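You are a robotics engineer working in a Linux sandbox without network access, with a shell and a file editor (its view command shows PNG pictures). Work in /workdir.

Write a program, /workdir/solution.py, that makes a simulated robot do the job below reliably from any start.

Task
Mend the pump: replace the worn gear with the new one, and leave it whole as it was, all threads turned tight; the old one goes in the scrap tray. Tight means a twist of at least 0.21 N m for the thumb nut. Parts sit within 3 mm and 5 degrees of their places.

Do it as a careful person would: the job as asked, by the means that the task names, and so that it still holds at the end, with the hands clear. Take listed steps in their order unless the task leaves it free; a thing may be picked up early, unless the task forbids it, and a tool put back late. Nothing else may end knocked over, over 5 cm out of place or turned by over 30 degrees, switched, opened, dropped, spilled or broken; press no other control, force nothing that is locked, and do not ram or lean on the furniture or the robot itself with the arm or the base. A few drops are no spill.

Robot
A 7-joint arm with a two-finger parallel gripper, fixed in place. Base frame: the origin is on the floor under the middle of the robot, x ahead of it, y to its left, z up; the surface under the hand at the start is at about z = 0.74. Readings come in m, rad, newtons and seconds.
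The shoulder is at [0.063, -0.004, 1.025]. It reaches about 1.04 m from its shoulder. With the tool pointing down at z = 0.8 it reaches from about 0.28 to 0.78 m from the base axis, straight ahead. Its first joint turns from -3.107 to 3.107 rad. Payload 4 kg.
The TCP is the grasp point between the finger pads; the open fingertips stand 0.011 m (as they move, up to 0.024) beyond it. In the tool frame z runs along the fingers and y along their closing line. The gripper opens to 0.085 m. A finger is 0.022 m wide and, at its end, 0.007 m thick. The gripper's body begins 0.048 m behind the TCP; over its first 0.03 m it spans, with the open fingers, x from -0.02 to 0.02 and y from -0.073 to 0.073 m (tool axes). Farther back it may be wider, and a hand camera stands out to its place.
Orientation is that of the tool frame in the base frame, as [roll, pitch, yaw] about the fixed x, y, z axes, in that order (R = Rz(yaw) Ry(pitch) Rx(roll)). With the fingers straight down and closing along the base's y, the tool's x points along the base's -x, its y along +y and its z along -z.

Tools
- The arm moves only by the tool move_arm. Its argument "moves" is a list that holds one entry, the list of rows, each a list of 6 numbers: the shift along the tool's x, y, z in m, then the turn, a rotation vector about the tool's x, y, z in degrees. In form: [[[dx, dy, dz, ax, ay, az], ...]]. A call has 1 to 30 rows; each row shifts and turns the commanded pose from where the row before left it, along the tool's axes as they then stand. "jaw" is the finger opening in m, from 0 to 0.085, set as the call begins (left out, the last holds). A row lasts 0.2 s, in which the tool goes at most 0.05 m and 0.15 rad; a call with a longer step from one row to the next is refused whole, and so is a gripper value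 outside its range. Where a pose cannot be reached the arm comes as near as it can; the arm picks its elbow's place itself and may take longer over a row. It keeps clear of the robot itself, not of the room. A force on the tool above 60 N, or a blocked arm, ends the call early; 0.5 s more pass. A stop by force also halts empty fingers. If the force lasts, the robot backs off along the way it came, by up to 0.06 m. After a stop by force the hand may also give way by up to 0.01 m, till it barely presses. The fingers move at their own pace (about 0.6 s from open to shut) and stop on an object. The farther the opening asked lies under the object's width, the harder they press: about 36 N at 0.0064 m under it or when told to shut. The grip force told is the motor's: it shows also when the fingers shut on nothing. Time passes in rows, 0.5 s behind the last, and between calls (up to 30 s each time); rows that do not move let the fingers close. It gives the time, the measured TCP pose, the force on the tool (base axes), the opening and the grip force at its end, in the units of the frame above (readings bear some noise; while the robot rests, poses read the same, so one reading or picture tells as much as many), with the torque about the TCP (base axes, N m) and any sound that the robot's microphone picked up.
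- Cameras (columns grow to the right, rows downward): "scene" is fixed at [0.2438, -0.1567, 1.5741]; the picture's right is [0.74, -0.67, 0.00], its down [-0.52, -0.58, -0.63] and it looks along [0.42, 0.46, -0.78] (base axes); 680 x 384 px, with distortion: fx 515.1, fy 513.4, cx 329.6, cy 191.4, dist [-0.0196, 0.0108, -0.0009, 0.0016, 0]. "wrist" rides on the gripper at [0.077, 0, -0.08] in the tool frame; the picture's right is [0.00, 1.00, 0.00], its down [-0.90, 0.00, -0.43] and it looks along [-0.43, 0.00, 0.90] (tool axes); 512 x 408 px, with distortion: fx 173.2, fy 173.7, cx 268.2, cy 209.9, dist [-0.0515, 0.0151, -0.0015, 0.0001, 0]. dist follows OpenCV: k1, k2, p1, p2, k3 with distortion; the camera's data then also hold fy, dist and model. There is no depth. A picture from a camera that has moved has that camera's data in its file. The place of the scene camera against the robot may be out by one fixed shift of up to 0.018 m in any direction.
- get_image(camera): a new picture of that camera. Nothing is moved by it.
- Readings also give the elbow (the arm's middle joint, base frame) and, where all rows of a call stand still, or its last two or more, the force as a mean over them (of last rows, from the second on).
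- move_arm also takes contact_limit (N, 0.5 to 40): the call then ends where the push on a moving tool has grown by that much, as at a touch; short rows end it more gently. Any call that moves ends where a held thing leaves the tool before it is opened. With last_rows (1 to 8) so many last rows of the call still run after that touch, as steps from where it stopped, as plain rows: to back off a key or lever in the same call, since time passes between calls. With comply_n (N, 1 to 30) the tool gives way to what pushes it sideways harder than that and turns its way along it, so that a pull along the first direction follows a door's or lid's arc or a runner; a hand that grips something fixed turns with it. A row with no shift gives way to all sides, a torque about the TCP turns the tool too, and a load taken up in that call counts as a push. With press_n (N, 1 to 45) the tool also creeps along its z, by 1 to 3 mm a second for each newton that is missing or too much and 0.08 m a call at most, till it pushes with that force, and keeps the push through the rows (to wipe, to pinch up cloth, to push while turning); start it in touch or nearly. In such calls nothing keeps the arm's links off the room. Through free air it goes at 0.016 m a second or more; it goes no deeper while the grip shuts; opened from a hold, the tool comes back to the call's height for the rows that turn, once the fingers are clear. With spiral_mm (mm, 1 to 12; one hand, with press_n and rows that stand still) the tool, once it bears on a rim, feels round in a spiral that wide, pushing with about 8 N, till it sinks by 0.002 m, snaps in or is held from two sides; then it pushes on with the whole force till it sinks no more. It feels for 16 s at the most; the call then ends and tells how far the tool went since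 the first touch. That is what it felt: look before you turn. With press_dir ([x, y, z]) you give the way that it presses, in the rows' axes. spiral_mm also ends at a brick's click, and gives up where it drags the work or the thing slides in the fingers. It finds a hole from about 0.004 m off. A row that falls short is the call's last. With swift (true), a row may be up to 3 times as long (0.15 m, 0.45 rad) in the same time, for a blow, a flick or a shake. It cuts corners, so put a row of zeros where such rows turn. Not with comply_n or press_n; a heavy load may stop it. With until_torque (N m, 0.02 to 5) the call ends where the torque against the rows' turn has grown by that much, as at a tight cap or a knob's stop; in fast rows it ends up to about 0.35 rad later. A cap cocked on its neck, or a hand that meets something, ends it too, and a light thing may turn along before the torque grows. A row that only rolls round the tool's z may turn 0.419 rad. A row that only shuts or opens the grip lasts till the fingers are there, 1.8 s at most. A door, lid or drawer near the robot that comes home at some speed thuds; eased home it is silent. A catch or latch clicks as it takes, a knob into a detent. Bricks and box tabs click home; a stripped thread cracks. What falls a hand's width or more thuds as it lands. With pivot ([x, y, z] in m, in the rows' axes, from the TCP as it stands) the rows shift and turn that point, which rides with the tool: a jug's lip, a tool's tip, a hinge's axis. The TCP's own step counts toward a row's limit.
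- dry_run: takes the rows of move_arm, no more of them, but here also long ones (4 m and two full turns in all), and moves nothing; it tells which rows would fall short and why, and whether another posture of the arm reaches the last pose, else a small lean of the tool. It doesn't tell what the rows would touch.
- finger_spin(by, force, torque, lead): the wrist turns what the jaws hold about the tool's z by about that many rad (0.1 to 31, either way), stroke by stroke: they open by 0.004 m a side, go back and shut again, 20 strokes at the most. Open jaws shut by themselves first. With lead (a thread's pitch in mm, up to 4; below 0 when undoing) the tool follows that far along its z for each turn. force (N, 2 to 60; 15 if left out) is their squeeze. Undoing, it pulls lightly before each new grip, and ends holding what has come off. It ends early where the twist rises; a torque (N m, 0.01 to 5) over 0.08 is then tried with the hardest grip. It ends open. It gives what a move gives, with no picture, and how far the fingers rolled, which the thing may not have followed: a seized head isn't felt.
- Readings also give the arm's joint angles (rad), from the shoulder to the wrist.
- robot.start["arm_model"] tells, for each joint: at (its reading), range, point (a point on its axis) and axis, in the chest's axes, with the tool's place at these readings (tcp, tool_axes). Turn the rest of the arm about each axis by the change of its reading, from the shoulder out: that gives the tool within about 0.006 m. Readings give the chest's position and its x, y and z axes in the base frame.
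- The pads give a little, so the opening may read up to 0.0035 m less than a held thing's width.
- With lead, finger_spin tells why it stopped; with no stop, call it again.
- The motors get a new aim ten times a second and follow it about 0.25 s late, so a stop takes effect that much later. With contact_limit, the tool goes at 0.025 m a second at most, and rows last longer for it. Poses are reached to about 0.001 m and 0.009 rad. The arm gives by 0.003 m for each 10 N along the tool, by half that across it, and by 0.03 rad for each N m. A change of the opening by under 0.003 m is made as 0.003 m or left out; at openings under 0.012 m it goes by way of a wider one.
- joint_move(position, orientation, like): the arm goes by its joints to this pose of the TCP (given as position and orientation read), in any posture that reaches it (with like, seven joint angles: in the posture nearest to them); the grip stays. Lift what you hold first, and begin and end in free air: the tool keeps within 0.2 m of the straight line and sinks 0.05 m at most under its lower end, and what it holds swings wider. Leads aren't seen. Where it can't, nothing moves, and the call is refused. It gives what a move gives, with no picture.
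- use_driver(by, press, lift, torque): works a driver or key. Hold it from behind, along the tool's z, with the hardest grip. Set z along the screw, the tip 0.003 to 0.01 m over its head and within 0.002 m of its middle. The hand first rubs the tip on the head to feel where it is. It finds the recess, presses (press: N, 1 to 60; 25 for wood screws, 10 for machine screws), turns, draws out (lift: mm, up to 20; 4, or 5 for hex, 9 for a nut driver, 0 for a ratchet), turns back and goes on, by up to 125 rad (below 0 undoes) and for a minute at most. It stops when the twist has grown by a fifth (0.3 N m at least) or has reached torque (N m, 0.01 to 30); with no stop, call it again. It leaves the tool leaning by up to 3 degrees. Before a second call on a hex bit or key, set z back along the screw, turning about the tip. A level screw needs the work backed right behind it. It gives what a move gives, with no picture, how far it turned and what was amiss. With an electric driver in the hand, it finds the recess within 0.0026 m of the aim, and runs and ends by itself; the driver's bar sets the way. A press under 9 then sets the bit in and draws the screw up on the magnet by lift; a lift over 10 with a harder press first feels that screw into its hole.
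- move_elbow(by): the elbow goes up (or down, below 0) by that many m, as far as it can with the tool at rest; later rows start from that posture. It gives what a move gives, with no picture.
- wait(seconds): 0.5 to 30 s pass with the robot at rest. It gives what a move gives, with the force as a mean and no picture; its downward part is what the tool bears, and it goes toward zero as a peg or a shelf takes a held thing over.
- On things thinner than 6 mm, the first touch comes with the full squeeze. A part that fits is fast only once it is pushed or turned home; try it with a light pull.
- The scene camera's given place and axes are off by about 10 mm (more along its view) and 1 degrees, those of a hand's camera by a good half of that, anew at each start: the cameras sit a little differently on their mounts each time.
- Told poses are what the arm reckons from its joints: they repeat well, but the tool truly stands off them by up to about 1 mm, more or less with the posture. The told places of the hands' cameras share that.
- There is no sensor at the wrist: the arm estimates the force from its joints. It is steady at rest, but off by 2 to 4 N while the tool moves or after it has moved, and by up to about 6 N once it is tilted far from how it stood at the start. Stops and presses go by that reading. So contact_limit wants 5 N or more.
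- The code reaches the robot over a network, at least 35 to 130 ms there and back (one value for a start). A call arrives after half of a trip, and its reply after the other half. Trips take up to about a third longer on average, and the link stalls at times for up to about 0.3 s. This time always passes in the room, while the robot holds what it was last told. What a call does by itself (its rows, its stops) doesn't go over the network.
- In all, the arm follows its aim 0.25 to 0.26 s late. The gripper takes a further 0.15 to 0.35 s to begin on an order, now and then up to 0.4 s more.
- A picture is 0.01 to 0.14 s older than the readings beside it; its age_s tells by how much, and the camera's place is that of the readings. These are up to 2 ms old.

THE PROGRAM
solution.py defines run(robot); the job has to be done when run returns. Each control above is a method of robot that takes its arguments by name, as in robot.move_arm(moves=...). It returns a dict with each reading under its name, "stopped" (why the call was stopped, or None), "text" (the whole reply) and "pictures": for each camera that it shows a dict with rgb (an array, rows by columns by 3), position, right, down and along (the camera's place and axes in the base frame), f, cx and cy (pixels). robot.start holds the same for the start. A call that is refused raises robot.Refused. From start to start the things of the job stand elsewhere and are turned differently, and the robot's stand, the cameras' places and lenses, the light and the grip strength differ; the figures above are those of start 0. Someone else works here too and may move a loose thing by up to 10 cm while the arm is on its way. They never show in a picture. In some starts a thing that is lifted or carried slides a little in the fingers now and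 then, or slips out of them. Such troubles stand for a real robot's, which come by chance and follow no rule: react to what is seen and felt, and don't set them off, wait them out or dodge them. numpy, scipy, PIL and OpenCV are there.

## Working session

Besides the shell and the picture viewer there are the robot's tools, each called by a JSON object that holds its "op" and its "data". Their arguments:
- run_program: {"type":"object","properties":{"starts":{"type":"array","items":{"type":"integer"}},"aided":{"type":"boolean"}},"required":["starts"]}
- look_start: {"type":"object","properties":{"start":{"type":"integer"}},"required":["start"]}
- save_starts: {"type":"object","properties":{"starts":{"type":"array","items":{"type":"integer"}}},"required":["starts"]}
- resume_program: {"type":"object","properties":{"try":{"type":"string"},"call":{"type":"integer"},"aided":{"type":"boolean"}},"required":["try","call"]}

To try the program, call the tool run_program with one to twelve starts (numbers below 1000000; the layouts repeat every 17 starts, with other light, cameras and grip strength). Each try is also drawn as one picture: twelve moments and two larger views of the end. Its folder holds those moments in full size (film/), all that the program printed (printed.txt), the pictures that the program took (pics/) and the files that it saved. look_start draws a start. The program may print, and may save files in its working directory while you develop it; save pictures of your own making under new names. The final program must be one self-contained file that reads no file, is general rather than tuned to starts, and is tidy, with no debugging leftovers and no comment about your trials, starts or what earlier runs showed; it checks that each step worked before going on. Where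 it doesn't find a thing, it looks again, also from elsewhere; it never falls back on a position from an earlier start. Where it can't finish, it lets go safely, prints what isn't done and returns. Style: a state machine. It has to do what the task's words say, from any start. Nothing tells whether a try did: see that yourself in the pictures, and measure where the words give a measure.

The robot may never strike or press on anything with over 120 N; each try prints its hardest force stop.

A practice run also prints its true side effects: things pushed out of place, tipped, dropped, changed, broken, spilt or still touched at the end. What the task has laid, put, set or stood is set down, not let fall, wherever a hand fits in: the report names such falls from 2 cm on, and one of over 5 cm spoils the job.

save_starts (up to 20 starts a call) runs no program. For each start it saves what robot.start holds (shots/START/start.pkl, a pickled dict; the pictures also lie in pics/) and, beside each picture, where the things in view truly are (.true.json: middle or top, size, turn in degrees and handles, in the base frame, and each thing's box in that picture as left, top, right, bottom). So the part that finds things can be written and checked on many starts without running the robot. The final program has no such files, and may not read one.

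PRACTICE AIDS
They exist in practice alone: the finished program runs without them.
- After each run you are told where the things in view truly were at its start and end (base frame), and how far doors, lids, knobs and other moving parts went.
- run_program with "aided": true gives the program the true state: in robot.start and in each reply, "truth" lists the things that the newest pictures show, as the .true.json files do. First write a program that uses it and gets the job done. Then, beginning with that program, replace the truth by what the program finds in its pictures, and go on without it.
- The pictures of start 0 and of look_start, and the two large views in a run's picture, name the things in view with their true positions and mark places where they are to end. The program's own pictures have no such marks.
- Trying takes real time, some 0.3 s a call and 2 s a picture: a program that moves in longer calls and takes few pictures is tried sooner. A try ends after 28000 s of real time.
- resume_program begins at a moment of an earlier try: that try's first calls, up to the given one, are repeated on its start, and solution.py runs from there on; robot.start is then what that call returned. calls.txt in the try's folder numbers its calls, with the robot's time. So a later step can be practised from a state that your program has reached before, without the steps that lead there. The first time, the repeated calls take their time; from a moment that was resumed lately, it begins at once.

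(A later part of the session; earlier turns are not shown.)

```bash
cd /workdir; cp final_v4.py solution.py; for s in 604211 337 65; do f=runs/050_start$s/log.txt; n=$(grep -n "> pick new" $f | head -1 | cut -d: -f1); sed -n "$n,$((n+34))p" $f | grep -v "move6 {'jaw': 0.085}\|image$" | cut -c1-230; echo; done
```

```text
> pick new gear (real 69)
  [25] move7 {'jaw': 0.085} t=40.5 p=[0.5702 0.0634 0.9   ] o=[-3.138, 0.0, 0.395] q7=0.33 q3=0.1 F=[-0.3, -0.6, -0.1] Mz=-0.22 w=0.0851 
  search new gear 3 0.85 [0.6918 0.0794 0.7582] t91 y122.7 | 0.51 [0.6904 0.0797 0.758 ] t118 y-148.7 | 0.48 [0.6923 0.0793 0.7575] t118 y170.6
< identify 0.8493146300315857 [0.6918 0.0794 0.7582] t91 askew False
  grasp 15.8413947655118 [ 0.6826  0.0799  0.7776  0.5579 -0.1392 -0.2736] Grip(width=0.036, opening=0.056, low=0.007, high=0.032, cost=7) axis [ 0.8611  0.5084 -0.0119]
  [31] move6 {'jaw': 0.056} t=50.4 p=[0.671  0.0861 0.8222] o=[2.876, -0.157, 0.58] q7=0.27 q3=0.2 F=[0.0, -0.9, 0.6] Mz=-0.08 w=0.0563 
  [32] move1  t=52.0 p=[0.67   0.0864 0.8205] o=[2.876, -0.155, 0.58] q7=0.27 q3=0.2 F=[0.3, -0.6, 0.4] Mz=-0.06 w=0.0563 
  search new gear 4 0.85 [0.6919 0.0794 0.7582] t90 y121.7 | 0.52 [0.6915 0.079  0.7577] t120 y137.7 | 0.51 [0.6914 0.0789 0.7577] t119 y-179.6
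< identify 0.8480686545372009 [0.6919 0.0794 0.7582] t90 askew False
  grasp 15.824177043062146 [ 0.6826  0.08    0.7776  0.5534 -0.138  -0.2769] Grip(width=0.036, opening=0.056, low=0.007, high=0.032, cost=7) axis [ 0.8631  0.505  -0.0074]
  [34] move10 {'contact_limit': 8} t=57.1 p=[0.6819 0.0801 0.7776] o=[2.876, -0.162, 0.579] q7=0.27 q3=0.2 F=[-0.9, -0.6, 0.6] Mz=0.06 w=0.0563 
  [35] move1 {'jaw': 0} t=59.0 p=[0.6834 0.0798 0.7806] o=[2.873, -0.168, 0.576] q7=0.26 q3=0.2 F=[-1.2, -1.8, 3.7] Mz=-0.16 w=0.0365 
> lift new gear (real 104)
  [36] move7 {'contact_limit': 15} t=61.0 p=[0.6827 0.0806 0.8086] o=[2.878, -0.164, 0.576] q7=0.27 q3=0.2 F=[-0.5, -0.4, -0.9] Mz=-0.09 w=0.0365 
< lift [-0.0215  0.      0.0192] tilt 79.6 yaw -105.7 Grip(width=0.036, opening=0.056, low=0.007, high=0.032, cost=7)
> pick new gear (real 107)
> park (real 107)
  [37] move15  t=77.4 p=[0.5086 0.2432 0.8064] o=[3.14, -0.181, 1.573] q7=1.07 q3=-0.3 F=[-1.1, -0.8, -1.1] Mz=-0.02 w=0.0365 
  [38] move8 {'contact_limit': 7} t=79.6 p=[0.5085 0.2425 0.7816] o=[3.14, -0.181, 1.573] q7=1.07 q3=-0.3 F=[-0.6, 0.7, 0.2] Mz=-0.06 w=0.0365 stopped in row 8: the force on the tool changed by as much as was asked; the commanded 
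  [39] move1 {'jaw': 0.056} t=80.6 p=[0.5085 0.2425 0.7815] o=[3.14, -0.181, 1.573] q7=1.07 q3=-0.3 F=[-0.7, 0.8, -0.1] Mz=-0.06 w=0.056 
  [40] move1  t=81.4 p=[0.5083 0.2349 0.8265] o=[3.138, -0.181, 1.571] q7=1.08 q3=-0.4 F=[-0.8, -0.1, -0.9] Mz=-0.1 w=0.056 
> pick new gear (real 140)
  [41] move5 {'jaw': 0.085} t=83.5 p=[0.4296 0.2057 0.8999] o=[-3.138, -0.002, 1.569] q7=0.91 q3=-0.3 F=[-0.6, 0.4, 0.9] Mz=-0.05 w=0.0851 
  [42] image 
        T new gear [0.507, 0.251, 0.759] y0.0 t90 
        T scrap tray [0.749, 0.014, 0.752] y-92.0 t0

> pick new gear (real 64)
  [25] move7 {'jaw': 0.085} t=41.2 p=[0.5686 0.0623 0.8991] o=[-3.14, -0.002, 0.396] q7=0.15 q3=-0.2 F=[-0.4, 1.6, 0.3] Mz=0.02 w=0.0851 
  search new gear 3 0.78 [0.6908 0.0798 0.7577] t90 y121.4 | 0.49 [0.6898 0.0791 0.757 ] t118 y172.2 | 0.43 [0.6894 0.0813 0.7575] t119 y-143.8
< identify 0.7792749404907227 [0.6908 0.0798 0.7577] t90 askew False
  grasp 16.87188572085494 [ 0.6781  0.0723  0.7738  0.5323  0.0861 -0.1462] Grip(width=0.036, opening=0.046, low=0.007, high=0.032, cost=8) axis [ 0.8616  0.5075 -0.0049]
  [31] move5 {'jaw': 0.046} t=50.6 p=[0.6717 0.0682 0.819 ] o=[3.14, -0.164, 0.534] q7=0.31 q3=-0.3 F=[-0.2, 2.8, 0.0] Mz=-0.02 w=0.046 
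  [32] move1  t=51.4 p=[0.6716 0.0683 0.8177] o=[-3.14, -0.171, 0.532] q7=0.32 q3=-0.3 F=[-1.3, 1.5, 0.3] Mz=0.0 w=0.046 
  search new gear 4 0.78 [0.6909 0.08   0.7577] t90 y121.7 | 0.53 [0.6894 0.0792 0.7573] t117 y169.0 | 0.40 [0.6854 0.0766 0.7644] t0 y9.7
< identify 0.7794432640075684 [0.6909 0.08   0.7577] t90 askew False
  grasp 16.85841002685137 [ 0.6724  0.0654  0.7699  0.434   0.5404 -0.4921] Grip(width=0.036, opening=0.056, low=0.007, high=0.032, cost=7) axis [ 0.8625  0.506  -0.0072]
  [34] move8 {'jaw': 0.056} t=56.6 p=[0.6529 0.0432 0.8026] o=[-2.807, -0.663, 0.319] q7=0.80 q3=-0.8 F=[1.5, 2.6, 0.2] Mz=0.04 w=0.0561 
  [35] move1  t=57.6 p=[0.6523 0.0433 0.8036] o=[-2.808, -0.663, 0.319] q7=0.79 q3=-0.8 F=[1.6, 0.7, -0.8] Mz=0.11 w=0.0561 
  [36] move10 {'contact_limit': 8} t=60.2 p=[0.6716 0.0652 0.7701] o=[-2.808, -0.662, 0.319] q7=0.79 q3=-0.8 F=[1.1, 1.5, 1.1] Mz=-0.01 w=0.0561 
  [37] move1 {'jaw': 0} t=62.1 p=[0.6717 0.065  0.7704] o=[-2.808, -0.663, 0.318] q7=0.79 q3=-0.8 F=[1.6, 1.0, -0.8] Mz=0.0 w=0.0367 
> lift new gear (real 100)
  [38] move7 {'contact_limit': 15} t=64.1 p=[0.6718 0.0655 0.8004] o=[-2.809, -0.661, 0.319] q7=0.76 q3=-0.8 F=[2.1, 1.9, -3.0] Mz=-0.18 w=0.0367 
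< lift [-0.0089  0.      0.0094] tilt 50.0 yaw -175.1 Grip(width=0.036, opening=0.056, low=0.007, high=0.032, cost=7)
> pick new gear (real 103)
> park (real 103)
  [39] move19  t=76.1 p=[0.513  0.2266 0.7962] o=[-3.14, -0.701, 1.834] q7=1.45 q3=-1.0 F=[1.2, 1.3, -0.3] Mz=0.01 w=0.0367 
  [40] move8 {'contact_limit': 7} t=78.3 p=[0.5135 0.2262 0.7711] o=[-3.138, -0.7, 1.835] q7=1.46 q3=-1.0 F=[0.1, 2.5, -1.7] Mz=-0.01 w=0.0367 stopped in row 8: the force on the tool changed by as much as was asked; the commanded 
  [41] move1 {'jaw': 0.056} t=79.5 p=[0.5135 0.2262 0.7711] o=[-3.14, -0.7, 1.835] q7=1.46 q3=-1.0 F=[0.0, 2.7, -2.1] Mz=0.0 w=0.0563 
  [42] move1  t=80.3 p=[0.5206 0.1985 0.8053] o=[3.136, -0.698, 1.834] q7=1.48 q3=-1.0 F=[1.4, 1.7, -1.9] Mz=-0.17 w=0.0563 
> pick new gear (real 131)
  [43] move8 {'jaw': 0.085} t=82.9 p=[0.4395 0.2073 0.8999] o=[-3.14, 0.002, 1.831] q7=0.87 q3=-0.8 F=[-0.1, -0.5, -0.1] Mz=-0.04 w=0.0851 
  [44] image 
        T new gear [0.507, 0.25, 0.759] y16.0 t90

> pick new gear (real 68)
  [25] move7 {'jaw': 0.085} t=38.5 p=[0.5692 0.063  0.8998] o=[-3.141, 0.002, 0.402] q7=0.13 q3=-0.3 F=[1.4, -1.8, -0.6] Mz=-0.05 w=0.0853 
  search new gear 3 0.82 [0.6904 0.0799 0.7576] t90 y122.0 | 0.53 [0.6902 0.0789 0.757 ] t117 y171.8 | 0.47 [0.6897 0.0806 0.7572] t119 y-135.5
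< identify 0.8173361420631409 [0.6904 0.0799 0.7576] t90 askew False
  grasp 15.858663126357312 [ 0.681   0.0803  0.777   0.5651 -0.1335 -0.2806] Grip(width=0.036, opening=0.056, low=0.007, high=0.032, cost=7) axis [ 0.8569  0.5154 -0.005 ]
  [31] move6 {'jaw': 0.056} t=48.7 p=[0.6692 0.0869 0.8198] o=[2.878, -0.166, 0.583] q7=-0.01 q3=-0.1 F=[0.0, 0.1, -0.3] Mz=0.03 w=0.0564 
  [32] move1  t=49.5 p=[0.6691 0.0864 0.8194] o=[2.878, -0.166, 0.581] q7=-0.01 q3=-0.1 F=[0.3, -0.4, 0.5] Mz=0.07 w=0.0564 
  search new gear 4 0.82 [0.6907 0.0797 0.7577] t91 y123.7 | 0.55 [0.6897 0.0787 0.7568] t119 y174.1 | 0.43 [0.6855 0.0801 0.7632] t30 y142.6
< identify 0.8161888122558594 [0.6907 0.0797 0.7577] t91 askew False
  grasp 15.861152642767836 [ 0.6814  0.0802  0.7771  0.57   -0.1361 -0.2748] Grip(width=0.036, opening=0.056, low=0.007, high=0.032, cost=7) axis [ 0.8549  0.5186 -0.0125]
  [34] move1  t=52.9 p=[0.669  0.0862 0.8196] o=[2.878, -0.155, 0.592] q7=-0.00 q3=-0.1 F=[0.3, -0.2, -0.7] Mz=0.07 w=0.0564 
  [35] move9 {'contact_limit': 8} t=55.3 p=[0.6816 0.0798 0.7768] o=[2.877, -0.155, 0.59] q7=-0.01 q3=-0.1 F=[0.8, 0.8, 0.1] Mz=0.07 w=0.0564 
  [36] move1 {'jaw': 0} t=57.0 p=[0.6824 0.0793 0.7799] o=[2.873, -0.161, 0.588] q7=-0.02 q3=-0.1 F=[0.2, -2.4, 4.6] Mz=0.0 w=0.0364 
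> lift new gear (real 103)
  [37] move7 {'contact_limit': 15} t=59.0 p=[0.6815 0.0802 0.8068] o=[2.878, -0.157, 0.588] q7=0.01 q3=-0.1 F=[1.4, -0.7, -0.7] Mz=-0.13 w=0.0364 
< lift [-0.0211  0.      0.019 ] tilt 79.8 yaw -106.1 Grip(width=0.036, opening=0.056, low=0.007, high=0.032, cost=7)
> pick new gear (real 105)
> park (real 105)
  [38] move15  t=74.0 p=[0.5072 0.2423 0.8055] o=[-3.14, -0.177, 1.569] q7=0.81 q3=-0.6 F=[-0.5, -1.9, -0.2] Mz=0.09 w=0.0364 
  [39] move8 {'contact_limit': 7} t=76.1 p=[0.5075 0.2424 0.7811] o=[-3.14, -0.177, 1.569] q7=0.80 q3=-0.6 F=[-0.2, -2.8, 1.6] Mz=0.03 w=0.0364 stopped in row 8: the force on the tool changed by as much as was asked; the commanded
  [40] move1 {'jaw': 0.056} t=77.3 p=[0.5075 0.2424 0.781 ] o=[-3.14, -0.177, 1.569] q7=0.80 q3=-0.6 F=[0.1, -2.6, 1.1] Mz=0.04 w=0.0561 
  [41] move2  t=78.3 p=[0.5069 0.2343 0.8259] o=[3.141, -0.177, 1.569] q7=0.83 q3=-0.6 F=[-1.5, -1.7, 0.3] Mz=-0.14 w=0.0561 
> pick new gear (real 142)
  [42] move5 {'jaw': 0.085} t=80.2 p=[0.4278 0.2042 0.8987] o=[-3.142, 0.0, 1.574] q7=0.72 q3=-0.6 F=[1.2, -1.6, -0.4] Mz=0.02 w=0.0853 
  [43] image 
        T new gear [0.507, 0.251, 0.759] y0.0 t90 
        T scrap tray [0.749, 0.015, 0.752] y-91.0 t0
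```

```bash
cd /workdir; ls runs/049_start604211/pics | wc -l; ls runs/049_start604211/pics | tr '\n' ' ' | cut -c1-2500; ls runs/049_start604211/film
```

```text
128
000_scene.json 000_scene.png 000_wrist.json 000_wrist.png 001_scene.json 001_scene.png 003_wrist.json 003_wrist.png 006_wrist.json 006_wrist.png 008_wrist.json 008_wrist.png 011_wrist.json 011_wrist.png 013_wrist.json 013_wrist.png 015_wrist.json 015_wrist.png 018_wrist.json 018_wrist.png 020_wrist.json 020_wrist.png 022_wrist.json 022_wrist.png 025_wrist.json 025_wrist.png 194_wrist.json 194_wrist.png 200_wrist.json 200_wrist.png 206_wrist.json 206_wrist.png 208_wrist.json 208_wrist.png 210_wrist.json 210_wrist.png 212_wrist.json 212_wrist.png 214_wrist.json 214_wrist.png 217_wrist.json 217_wrist.png 219_wrist.json 219_wrist.png 221_wrist.json 221_wrist.png 229_wrist.json 229_wrist.png 231_wrist.json 231_wrist.png 233_wrist.json 233_wrist.png 235_wrist.json 235_wrist.png 240_wrist.json 240_wrist.png 247_wrist.json 247_wrist.png 249_wrist.json 249_wrist.png 252_wrist.json 252_wrist.png 254_wrist.json 254_wrist.png 256_wrist.json 256_wrist.png 266_wrist.json 266_wrist.png 268_wrist.json 268_wrist.png 270_wrist.json 270_wrist.png 274_wrist.json 274_wrist.png 284_wrist.json 284_wrist.png 286_wrist.json 286_wrist.png 288_wrist.json 288_wrist.png 290_wrist.json 290_wrist.png 297_wrist.json 297_wrist.png 305_wrist.json 305_wrist.png 307_wrist.json 307_wrist.png 309_wrist.json 309_wrist.png 314_wrist.json 314_wrist.png 326_wrist.json 326_wrist.png 328_wrist.json 328_wrist.png 330_wrist.json 330_wrist.png 335_wrist.json 335_wrist.png 396_wrist.json 396_wrist.png 398_wrist.json 398_wrist.png 400_wrist.json 400_wrist.png 403_wrist.json 403_wrist.png 405_wrist.json 405_wrist.png 407_wrist.json 407_wrist.png 409_wrist.json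 409_wrist.png 411_wrist.json 411_wrist.png 413_wrist.json 413_wrist.png 415_wrist.json 415_wrist.png 418_wrist.json 418_wrist.png 501_wrist.json 501_wrist.png 503_wrist.json 503_wrist.png 505_wrist.json 505_wrist.png 
00_0s.png
01_29s.png
02_78s.png
03_111s.png
04_161s.png
05_228s.png
06_318s.png
07_440s.png
08_626s.png
09_740s.png
10_869s.png
11_1025s.png
```

```bash
cd /workdir; python3 - <<'E'
from PIL import Image
import numpy as np
ns=(231,235,240,247,256,266,270,274,288)
ims=[np.array(Image.open(f'runs/049_start604211/pics/{n}_wrist.png').convert('RGB'))[:300] for n in ns]
Image.fromarray(np.vstack([np.hstack(ims[i:i+3]) for i in (0,3,6)])).save('view/a.png')
E
sed -n 229,300p runs/049_start604211/calls.txt | tr '\n' ';'
```

```text
229 489.8 s move_arm;230 489.9 s get_image;231 499.0 s move_arm;232 499.8 s move_arm;233 500.6 s move_arm;234 500.7 s get_image;235 505.0 s move_arm;236 506.8 s move_arm;237 508.8 s move_arm;238 512.5 s move_arm;239 514.6 s move_arm;240 515.8 s move_arm;241 516.9 s move_arm;242 519.6 s move_arm;243 519.7 s get_image;244 521.8 s move_arm;245 521.9 s get_image;246 524.0 s move_arm;247 524.1 s get_image;248 528.2 s move_arm;249 528.3 s get_image;250 533.3 s move_arm;251 534.5 s move_arm;252 536.5 s move_arm;253 539.1 s move_arm;254 539.9 s move_arm;255 540.0 s get_image;256 545.0 s move_arm;257 546.2 s move_arm;258 547.3 s move_arm;259 548.9 s move_arm;260 551.1 s move_arm;261 552.0 s move_arm;262 554.4 s move_arm;263 554.5 s get_image;264 556.7 s move_arm;265 556.8 s get_image;266 558.9 s move_arm;267 559.1 s get_image;268 561.9 s move_arm;269 562.6 s move_arm;270 563.8 s move_arm;271 563.9 s get_image;272 566.5 s move_arm;273 568.2 s move_arm;274 570.2 s move_arm;275 572.6 s move_arm;276 575.9 s move_arm;277 577.1 s move_arm;278 578.1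 s move_arm;279 580.4 s move_arm;280 582.5 s move_arm;281 583.3 s move_arm;282 586.6 s move_arm;283 586.7 s get_image;284 588.9 s move_arm;285 589.0 s get_image;286 591.3 s move_arm;287 591.4 s get_image;288 594.5 s move_arm;289 595.3 s move_arm;290 596.1 s move_arm;291 596.2 s get_image;292 598.4 s move_arm;293 599.2 s move_arm;294 601.8 s move_arm;295 603.5 s move_arm;296 605.5 s move_arm;297 609.1 s move_arm;298 609.9 s move_arm;299 610.7 s move_arm;300 612.9 s move_arm;
```

View /workdir/view/a.png

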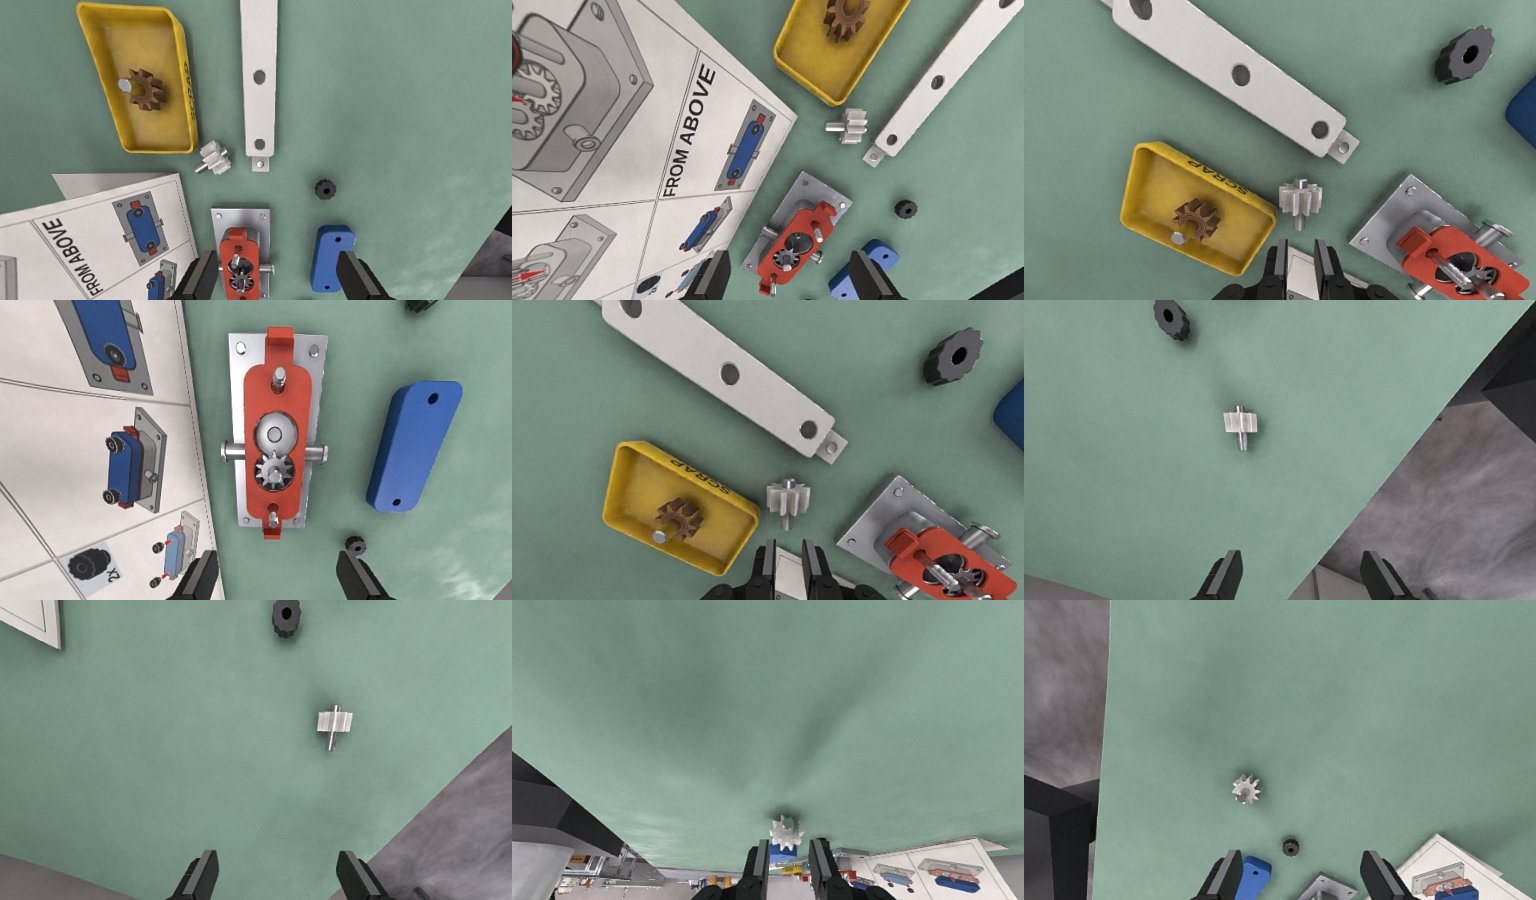

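```bash
cd /workdir && md5sum solution.py final_v4.py && wc -l solution.py && sed -n 1,140p solution.py
```

```text
cc8e778f576f6f5dbb2a823cf4ab7243  solution.py
cc8e778f576f6f5dbb2a823cf4ab7243  final_v4.py
1455 solution.py
"""Mend the gear pump: open it, swap the worn gear for the new one, close it and tighten the nuts."""
import itertools
import re
from collections import Counter, namedtuple
from enum import Enum, auto

import cv2
import numpy as np
from scipy import ndimage
from scipy.spatial import ConvexHull, cKDTree
from scipy.spatial.transform import Rotation

# ---------------------------------------------------------------- geometry

UP = np.array([0.0, 0.0, 1.0])


def wrap(angle, period=2 * np.pi):
    return (angle + period / 2) % period - period / 2


def direction(angle):
    return np.array([np.cos(angle), np.sin(angle), 0.0])


def frame(position=(0, 0, 0), yaw=0.0, tilt=0.0, spin=0.0):
    """4 x 4 placement: its z leans by tilt toward the direction yaw, and it is turned by spin about that z."""
    matrix = np.eye(4)
    matrix[:3, :3] = Rotation.from_euler("ZYZ", [yaw, tilt, spin]).as_matrix()
    matrix[:3, 3] = position
    return matrix


def turned(vector, pivot):
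    """4 x 4 turn by a rotation vector about a point."""
    matrix = np.eye(4)
    matrix[:3, :3] = cv2.Rodrigues(np.array(vector, float))[0]
    matrix[:3, 3] = pivot - matrix[:3, :3] @ pivot
    return matrix


def apply(matrix, points):
    return np.asarray(points) @ matrix[:3, :3].T + matrix[:3, 3]


def turns(count, period=2 * np.pi):
    return np.arange(count) * period / count


def yaw_of(matrix):
    return np.arctan2(matrix[1, 0], matrix[0, 0])


def prism(outline, low, high):
    return np.array([[x, y, z] for z in (low, high) for x, y in outline])


def circle(radius, count=20):
    return [radius * direction(a)[:2] for a in turns(count)]


def rectangle(length, width, corner=0.0):
    return [np.array([sx * (length / 2 - corner), sy * (width / 2 - corner)]) + corner * direction(a)[:2]
            for k, (sx, sy) in enumerate([(1, 1), (-1, 1), (-1, -1), (1, -1)])
            for a in np.linspace(k, k + 1, 5 if corner else 1) * np.pi / 2]


def filled(pieces):
    """Points that fill a body of convex pieces."""
    points = list(pieces)
    for piece in pieces:
        axes = [np.linspace(a, b, int((b - a) / 0.004) + 2) for a, b in zip(piece.min(0), piece.max(0))]
        grid = np.stack(np.meshgrid(*axes), -1).reshape(-1, 3)
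        faces = ConvexHull(piece).equations
        points.append(grid[(grid @ faces[:, :3].T + faces[:, 3]).max(1) < 1e-6])
    return np.concatenate(points)


# ---------------------------------------------------------------- pictures


def ramp(value, zero, one):
    return np.clip((value - zero) / (one - zero), 0, 1)


def sample(image, pixels):
    """Values of a picture at pixels (rows x columns x 2); NaN outside it."""
    if not pixels.size:
        return np.zeros(pixels.shape[:2])
    pixels = pixels.astype(np.float32)
    return cv2.remap(image, pixels[..., 0], pixels[..., 1], cv2.INTER_LINEAR, borderValue=np.nan)


class View:
    """One picture: its camera, and for each colour a map (0 to 1) of where it shows, judged against the green mat."""

    def __init__(self, picture, mount=None):
        self.origin = np.array(picture["position"], float)
        self.axes = np.array([picture["right"], picture["down"], picture["along"]], float)
        self.focal = np.array([picture["f"], picture.get("fy", picture["f"])])
        self.centre = np.array([picture["cx"], picture["cy"]])
        self.dist = picture.get("dist", np.zeros(5))
        self.mount = np.zeros(6) if mount is None else mount
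        rgb = cv2.GaussianBlur(picture["rgb"].astype(np.float32), (0, 0), 0.7)
        if mount is not None:  # below the fingertips the hand camera sees mostly the hand
            rgb = rgb[:int(self.centre[1] + 0.19 * self.focal[1])]
        log = np.log(rgb + 8)
        red, blue = log[..., 0] - log[..., 1], log[..., 2] - log[..., 1]
        mat = (red + blue < -0.14) & (abs(red - blue) < 0.35)
        mat |= mat.sum() < 100
        red, blue = red - np.median(red[mat]), blue - np.median(blue[mat])
        light = (rgb.mean(-1) + 1) / np.median(rgb[mat].mean(-1) + 1)
        tint, neutral = np.hypot(red, blue), ramp(abs(red - blue), 0.55, 0.25)
        grey = ramp(red + blue, 0.03, 0.21) * neutral
        green = rgb[..., 1] - (rgb[..., 0] + rgb[..., 2]) / 2
        bare = (tint < 0.07).astype(np.float32)
        total, weight = (cv2.GaussianBlur(layer, (0, 0), 12) + 1e-6 for layer in (green * bare, bare))
        self.maps = {
            "nut": ramp(green * weight / total, 0.9, 0.1) * neutral * ramp(light, 1.3, 0.7),  # against the mat near by
            "thing": ramp(tint, 0.04, 0.14),
            "grey": grey,
            "pale": grey * ramp(light, 0.35, 0.5),
            "dark": grey * ramp(light, 0.95, 0.65),
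            "blue": ramp(blue - red, 0.15, 0.6),
            "yellow": ramp(-blue, 0.05, 0.4),
            "brown": ramp(red, 0.22, 0.4) * ramp(red, 0.85, 0.65) * ramp(red + 0.6 * blue, 0.08, 0.32),
            "light": light,
        }

    def project(self, points):
        local = ((points - self.origin) @ self.axes.T - self.mount[:3]) @ cv2.Rodrigues(self.mount[3:])[0]
        x, y = np.moveaxis(np.clip(local[..., :2] / np.maximum(local[..., 2:], 1e-3), -2.5, 2.5), -1, 0)
        k1, k2, p1, p2, k3 = self.dist
        r2 = x * x + y * y
        radial = 1 + r2 * (k1 + r2 * (k2 + r2 * k3))
        u = x * radial + 2 * p1 * x * y + p2 * (r2 + 2 * x * x)
        v = y * radial + 2 * p2 * x * y + p1 * (r2 + 2 * y * y)
        return np.stack([u, v], -1) * self.focal + self.centre

    def outline(self, pieces, place):
```

{"op": "run_program", "data": {"starts": [340,342,345,347,349,351,354,371,7777,52525,314159,999001]}}

```text
start 340: the program ran to its end; ended at 847 s after 392 calls; force stops 0; side effects: none; picture: runs/051_start340/film.png
truly, at the start (base frame, m): new gear middle [0.671, 0.121, 0.765], turned 166.0 degrees; pump gasket middle [0.61, 0.25, 0.791], turned -90.0 degrees; pump cover middle [0.61, 0.25, 0.797], turned -90.0 degrees; thumb nut middle [0.61, 0.304, 0.817], turned -90.0 degrees; thumb nut middle [0.61, 0.196, 0.817], turned -90.0 degrees; scrap tray top [0.7, 0.01, 0.744], turned -90.0 degrees; scrap tray middle [0.7, 0.01, 0.752], turned -90.0 degrees
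truly, at the end (base frame, m): pump gasket middle [0.61, 0.25, 0.791], turned -90.0 degrees; pump cover middle [0.61, 0.25, 0.797], turned -90.0 degrees; thumb nut middle [0.61, 0.304, 0.817], turned 72.0 degrees; thumb nut middle [0.61, 0.196, 0.817], turned -154.0 degrees; worn gear middle [0.7, 0.011, 0.769], turned -72.0 degrees; scrap tray top [0.7, 0.01, 0.744], turned -90.0 degrees; leaflet middle [0.808, 0.342, 0.873], turned -90.0 degrees; scrap tray middle [0.7, 0.01, 0.752], turned -90.0 degrees
The pump is mended and the worn gear lies in the scrap tray.

start 342: the program ran to its end; ended at 859 s after 399 calls; force stops 0; side effects: none; picture: runs/051_start342/film.png
truly, at the start (base frame, m): new gear middle [0.689, 0.311, 0.765], turned 0.0 degrees; pump gasket middle [0.61, 0.25, 0.791], turned -90.0 degrees; pump cover middle [0.61, 0.25, 0.797], turned -90.0 degrees; thumb nut middle [0.61, 0.304, 0.817], turned -90.0 degrees; thumb nut middle [0.61, 0.196, 0.817], turned -90.0 degrees; scrap tray top [0.679, 0.043, 0.744], turned 180.0 degrees; scrap tray middle [0.679, 0.043, 0.752], turned 180.0 degrees
truly, at the end (base frame, m): pump gasket middle [0.61, 0.25, 0.791], turned -90.0 degrees; pump cover middle [0.61, 0.25, 0.797], turned -90.0 degrees; thumb nut middle [0.61, 0.304, 0.817], turned 64.0 degrees; thumb nut middle [0.61, 0.196, 0.817], turned -115.0 degrees; worn gear middle [0.679, 0.045, 0.769], turned -72.0 degrees; scrap tray top [0.679, 0.043, 0.744], turned 180.0 degrees; scrap tray middle [0.679, 0.043, 0.752], turned 180.0 degrees; leaflet middle [0.856, 0.33, 0.873], turned -85.0 degrees
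The pump is mended and the worn gear lies in the scrap tray.

start 345: the program ran to its end; ended at 913 s after 415 calls; force stops 0; side effects: none; picture: runs/051_start345/film.png
truly, at the start (base frame, m): new gear middle [0.495, 0.127, 0.765], turned -117.0 degrees; pump gasket middle [0.61, 0.3, 0.791], turned -90.0 degrees; pump cover middle [0.61, 0.3, 0.797], turned -90.0 degrees; thumb nut middle [0.61, 0.354, 0.817], turned -90.0 degrees; thumb nut middle [0.61, 0.246, 0.817], turned -90.0 degrees; scrap tray top [0.7, 0.06, 0.744], turned -90.0 degrees
truly, at the end (base frame, m): pump gasket middle [0.61, 0.3, 0.791], turned -90.0 degrees; pump cover middle [0.61, 0.299, 0.797], turned -90.0 degrees; thumb nut middle [0.61, 0.354, 0.817], turned -127.0 degrees; thumb nut middle [0.61, 0.246, 0.817], turned -141.0 degrees; worn gear middle [0.701, 0.06, 0.769], turned -72.0 degrees; scrap tray top [0.7, 0.06, 0.744], turned -90.0 degrees; leaflet middle [0.827, 0.414, 0.873], turned -90.0 degrees; scrap tray middle [0.7, 0.06, 0.752], turned -90.0 degrees
The pump is mended and the worn gear lies in the scrap tray.

start 347: the program ran to its end; ended at 875 s after 379 calls; force stops 0; side effects: none; picture: runs/051_start347/film.png
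truly, at the start (base frame, m): new gear middle [0.733, 0.184, 0.765], turned 123.0 degrees; pump gasket middle [0.66, 0.3, 0.791], turned -90.0 degrees; pump cover middle [0.66, 0.3, 0.797], turned -90.0 degrees; thumb nut middle [0.66, 0.354, 0.817], turned -90.0 degrees; thumb nut middle [0.66, 0.246, 0.817], turned -90.0 degrees; scrap tray top [0.533, 0.237, 0.744], turned -151.0 degrees
truly, at the end (base frame, m): pump gasket middle [0.66, 0.3, 0.791], turned -90.0 degrees; pump cover middle [0.66, 0.301, 0.797], turned -90.0 degrees; thumb nut middle [0.66, 0.354, 0.817], turned 89.0 degrees; thumb nut middle [0.66, 0.246, 0.817], turned -124.0 degrees; worn gear middle [0.533, 0.237, 0.769], turned -72.0 degrees; scrap tray top [0.533, 0.237, 0.744], turned -151.0 degrees; scrap tray middle [0.533, 0.237, 0.752], turned -151.0 degrees; leaflet middle [0.849, 0.466, 0.873], turned -76.0 degrees
The pump is mended and the worn gear lies in the scrap tray.

start 349: the program ran to its end; ended at 884 s after 389 calls; force stops 0; side effects: none; picture: runs/051_start349/film.png
truly, at the start (base frame, m): new gear middle [0.703, 0.26, 0.765], turned 124.0 degrees; pump gasket middle [0.61, 0.3, 0.791], turned -90.0 degrees; pump cover middle [0.61, 0.3, 0.797], turned -90.0 degrees; thumb nut middle [0.61, 0.354, 0.817], turned -90.0 degrees; thumb nut middle [0.61, 0.246, 0.817], turned -90.0 degrees; scrap tray top [0.7, 0.06, 0.744], turned -90.0 degrees; scrap tray middle [0.7, 0.06, 0.752], turned -90.0 degrees
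truly, at the end (base frame, m): pump gasket middle [0.61, 0.3, 0.791], turned -90.0 degrees; pump cover middle [0.61, 0.3, 0.797], turned -89.0 degrees; thumb nut middle [0.61, 0.354, 0.817], turned 93.0 degrees; thumb nut middle [0.61, 0.246, 0.817], turned 159.0 degrees; worn gear middle [0.7, 0.06, 0.769], turned -72.0 degrees; scrap tray top [0.7, 0.06, 0.744], turned -90.0 degrees; scrap tray middle [0.7, 0.06, 0.752], turned -90.0 degrees; leaflet middle [0.867, 0.416, 0.873], turned -85.0 degrees
The pump is mended and the worn gear lies in the scrap tray.

start 351: the program ran to its end; ended at 834 s after 380 calls; force stops 0; side effects: none; picture: runs/051_start351/film.png
truly, at the start (base frame, m): new gear middle [0.603, 0.218, 0.765], turned 126.0 degrees; pump gasket middle [0.61, 0.35, 0.791], turned -90.0 degrees; pump cover middle [0.61, 0.35, 0.797], turned -90.0 degrees; thumb nut middle [0.61, 0.404, 0.817], turned -90.0 degrees; thumb nut middle [0.61, 0.296, 0.817], turned -90.0 degrees; scrap tray top [0.484, 0.166, 0.744], turned 96.0 degrees; scrap tray middle [0.484, 0.166, 0.752], turned 96.0 degrees
truly, at the end (base frame, m): pump gasket middle [0.61, 0.35, 0.791], turned -90.0 degrees; pump cover middle [0.61, 0.351, 0.797], turned -90.0 degrees; thumb nut middle [0.61, 0.404, 0.817], turned 88.0 degrees; thumb nut middle [0.61, 0.296, 0.817], turned -138.0 degrees; worn gear middle [0.482, 0.166, 0.769], turned -72.0 degrees; scrap tray top [0.484, 0.166, 0.744], turned 96.0 degrees; scrap tray middle [0.484, 0.166, 0.752], turned 96.0 degrees; leaflet middle [0.819, 0.413, 0.873], turned -84.0 degrees
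The pump is mended and the worn gear lies in the scrap tray.

start 354: the program ran to its end; ended at 944 s after 408 calls; force stops 0; side effects: none; picture: runs/051_start354/film.png
truly, at the start (base frame, m): new gear middle [0.691, 0.08, 0.758], turned -59.0 degrees; pump gasket middle [0.66, 0.25, 0.791], turned -90.0 degrees; pump cover middle [0.66, 0.25, 0.797], turned -90.0 degrees; thumb nut middle [0.66, 0.304, 0.817], turned -90.0 degrees; thumb nut middle [0.66, 0.196, 0.817], turned -90.0 degrees; scrap tray top [0.751, 0.01, 0.744], turned -91.0 degrees; scrap tray middle [0.751, 0.01, 0.752], turned -91.0 degrees
truly, at the end (base frame, m): pump gasket middle [0.66, 0.25, 0.791], turned -90.0 degrees; pump cover middle [0.66, 0.251, 0.797], turned -90.0 degrees; thumb nut middle [0.66, 0.304, 0.817], turned 65.0 degrees; thumb nut middle [0.66, 0.196, 0.817], turned 165.0 degrees; worn gear middle [0.747, 0.013, 0.769], turned -72.0 degrees; scrap tray top [0.751, 0.012, 0.744], turned -91.0 degrees; leaflet middle [0.838, 0.311, 0.873], turned -89.0 degrees; scrap tray middle [0.751, 0.012, 0.752], turned -91.0 degrees
The pump is mended and the worn gear lies in the scrap tray.

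start 371: the program ran to its end; ended at 929 s after 403 calls; force stops 0; side effects: none; picture: runs/051_start371/film.png
truly, at the start (base frame, m): new gear middle [0.691, 0.08, 0.758], turned -59.0 degrees; pump gasket middle [0.66, 0.25, 0.791], turned -90.0 degrees; pump cover middle [0.66, 0.25, 0.797], turned -90.0 degrees; thumb nut middle [0.66, 0.304, 0.817], turned -90.0 degrees; thumb nut middle [0.66, 0.196, 0.817], turned -90.0 degrees; scrap tray top [0.751, 0.01, 0.744], turned -91.0 degrees; scrap tray middle [0.751, 0.01, 0.752], turned -91.0 degrees
truly, at the end (base frame, m): pump gasket middle [0.66, 0.251, 0.791], turned -90.0 degrees; pump cover middle [0.66, 0.25, 0.797], turned -90.0 degrees; thumb nut middle [0.66, 0.304, 0.817], turned 80.0 degrees; thumb nut middle [0.66, 0.196, 0.817], turned -139.0 degrees; worn gear middle [0.749, 0.014, 0.769], turned -38.0 degrees; scrap tray top [0.75, 0.013, 0.744], turned -92.0 degrees; leaflet middle [0.838, 0.311, 0.873], turned -89.0 degrees; scrap tray middle [0.75, 0.013, 0.752], turned -92.0 degrees
The pump is mended and the worn gear lies in the scrap tray.

start 7777: the program ran to its end; ended at 814 s after 367 calls; force stops 0; side effects: none; picture: runs/051_start7777/film.png
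truly, at the start (base frame, m): new gear middle [0.683, 0.104, 0.765], turned -10.0 degrees; pump gasket middle [0.61, 0.1, 0.791], turned -90.0 degrees; pump cover middle [0.61, 0.1, 0.797], turned -90.0 degrees; thumb nut middle [0.61, 0.154, 0.817], turned -90.0 degrees; thumb nut middle [0.61, 0.046, 0.817], turned -90.0 degrees; scrap tray top [0.687, -0.065, 0.744], turned -54.0 degrees; scrap tray middle [0.687, -0.065, 0.752], turned -54.0 degrees
truly, at the end (base frame, m): pump gasket middle [0.609, 0.1, 0.791], turned -90.0 degrees; pump cover middle [0.61, 0.1, 0.797], turned -90.0 degrees; thumb nut middle [0.61, 0.154, 0.817], turned 76.0 degrees; thumb nut middle [0.61, 0.046, 0.817], turned -126.0 degrees; worn gear middle [0.686, -0.065, 0.769], turned -72.0 degrees; scrap tray top [0.687, -0.065, 0.744], turned -54.0 degrees; scrap tray middle [0.687, -0.065, 0.752], turned -54.0 degrees; leaflet middle [0.876, 0.174, 0.873], turned -90.0 degrees
The pump is mended and the worn gear lies in the scrap tray.

start 52525: the program ran to its end; ended at 1034 s after 467 calls; force stops 0; side effects: none; picture: runs/051_start52525/film.png
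truly, at the start (base frame, m): new gear middle [0.2, -0.469, 0.765], turned 53.0 degrees; pump gasket middle [0.35, -0.61, 0.791], turned 180.0 degrees; pump cover middle [0.35, -0.61, 0.797], turned 180.0 degrees; thumb nut middle [0.404, -0.61, 0.817], turned -180.0 degrees; thumb nut middle [0.296, -0.61, 0.817], turned -180.0 degrees; scrap tray top [0.182, -0.681, 0.744], turned 17.0 degrees
truly, at the end (base frame, m): pump gasket middle [0.351, -0.61, 0.791], turned -180.0 degrees; pump cover middle [0.35, -0.61, 0.797], turned 180.0 degrees; thumb nut middle [0.404, -0.61, 0.817], turned -7.0 degrees; thumb nut middle [0.296, -0.61, 0.817], turned 42.0 degrees; worn gear middle [0.183, -0.68, 0.769], turned -162.0 degrees; scrap tray top [0.182, -0.681, 0.744], turned 16.0 degrees; scrap tray middle [0.182, -0.681, 0.752], turned 16.0 degrees; leaflet middle [0.508, -0.845, 0.873], turned 175.0 degrees
FIT_NUTS: the thumb nut slipped out of the fingers
FIT_NUTS: the thumb nut slipped out of the fingers
The pump is mended and the worn gear lies in the scrap tray.

start 314159: the program ran to its end; ended at 860 s after 369 calls; force stops 0; side effects: none; picture: runs/051_start314159/film.png
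truly, at the start (base frame, m): new gear middle [0.69, 0.172, 0.765], turned 155.0 degrees; pump gasket middle [0.66, 0.3, 0.791], turned -90.0 degrees; pump cover middle [0.66, 0.3, 0.797], turned -90.0 degrees; thumb nut middle [0.66, 0.354, 0.817], turned -90.0 degrees; thumb nut middle [0.66, 0.246, 0.817], turned -90.0 degrees; scrap tray top [0.75, 0.06, 0.744], turned -90.0 degrees; scrap tray middle [0.75, 0.06, 0.752], turned -90.0 degrees
truly, at the end (base frame, m): pump gasket middle [0.66, 0.3, 0.791], turned -90.0 degrees; pump cover middle [0.66, 0.3, 0.797], turned -90.0 degrees; thumb nut middle [0.66, 0.354, 0.817], turned 90.0 degrees; thumb nut middle [0.66, 0.246, 0.817], turned -151.0 degrees; worn gear middle [0.749, 0.061, 0.769], turned -72.0 degrees; scrap tray top [0.75, 0.06, 0.744], turned -90.0 degrees; leaflet middle [0.859, 0.427, 0.873], turned -94.0 degrees; scrap tray middle [0.75, 0.06, 0.752], turned -90.0 degrees
The pump is mended and the worn gear lies in the scrap tray.

start 999001: the program ran to its end; ended at 853 s after 391 calls; force stops 0; side effects: none; picture: runs/051_start999001/film.png
truly, at the start (base frame, m): new gear middle [0.539, 0.098, 0.764], turned 141.0 degrees; pump gasket middle [0.61, 0.3, 0.791], turned -90.0 degrees; pump cover middle [0.61, 0.3, 0.797], turned -90.0 degrees; thumb nut middle [0.61, 0.354, 0.817], turned -90.0 degrees; thumb nut middle [0.61, 0.246, 0.817], turned -90.0 degrees; scrap tray top [0.654, 0.06, 0.744], turned 81.0 degrees; scrap tray middle [0.654, 0.06, 0.752], turned 81.0 degrees
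truly, at the end (base frame, m): pump gasket middle [0.61, 0.301, 0.791], turned -90.0 degrees; pump cover middle [0.61, 0.3, 0.797], turned -90.0 degrees; thumb nut middle [0.61, 0.354, 0.817], turned 90.0 degrees; thumb nut middle [0.61, 0.246, 0.817], turned 160.0 degrees; worn gear middle [0.655, 0.061, 0.769], turned -72.0 degrees; scrap tray top [0.654, 0.06, 0.744], turned 81.0 degrees; scrap tray middle [0.654, 0.06, 0.752], turned 81.0 degrees; leaflet middle [0.816, 0.394, 0.873], turned -83.0 degrees
The pump is mended and the worn gear lies in the scrap tray.
```

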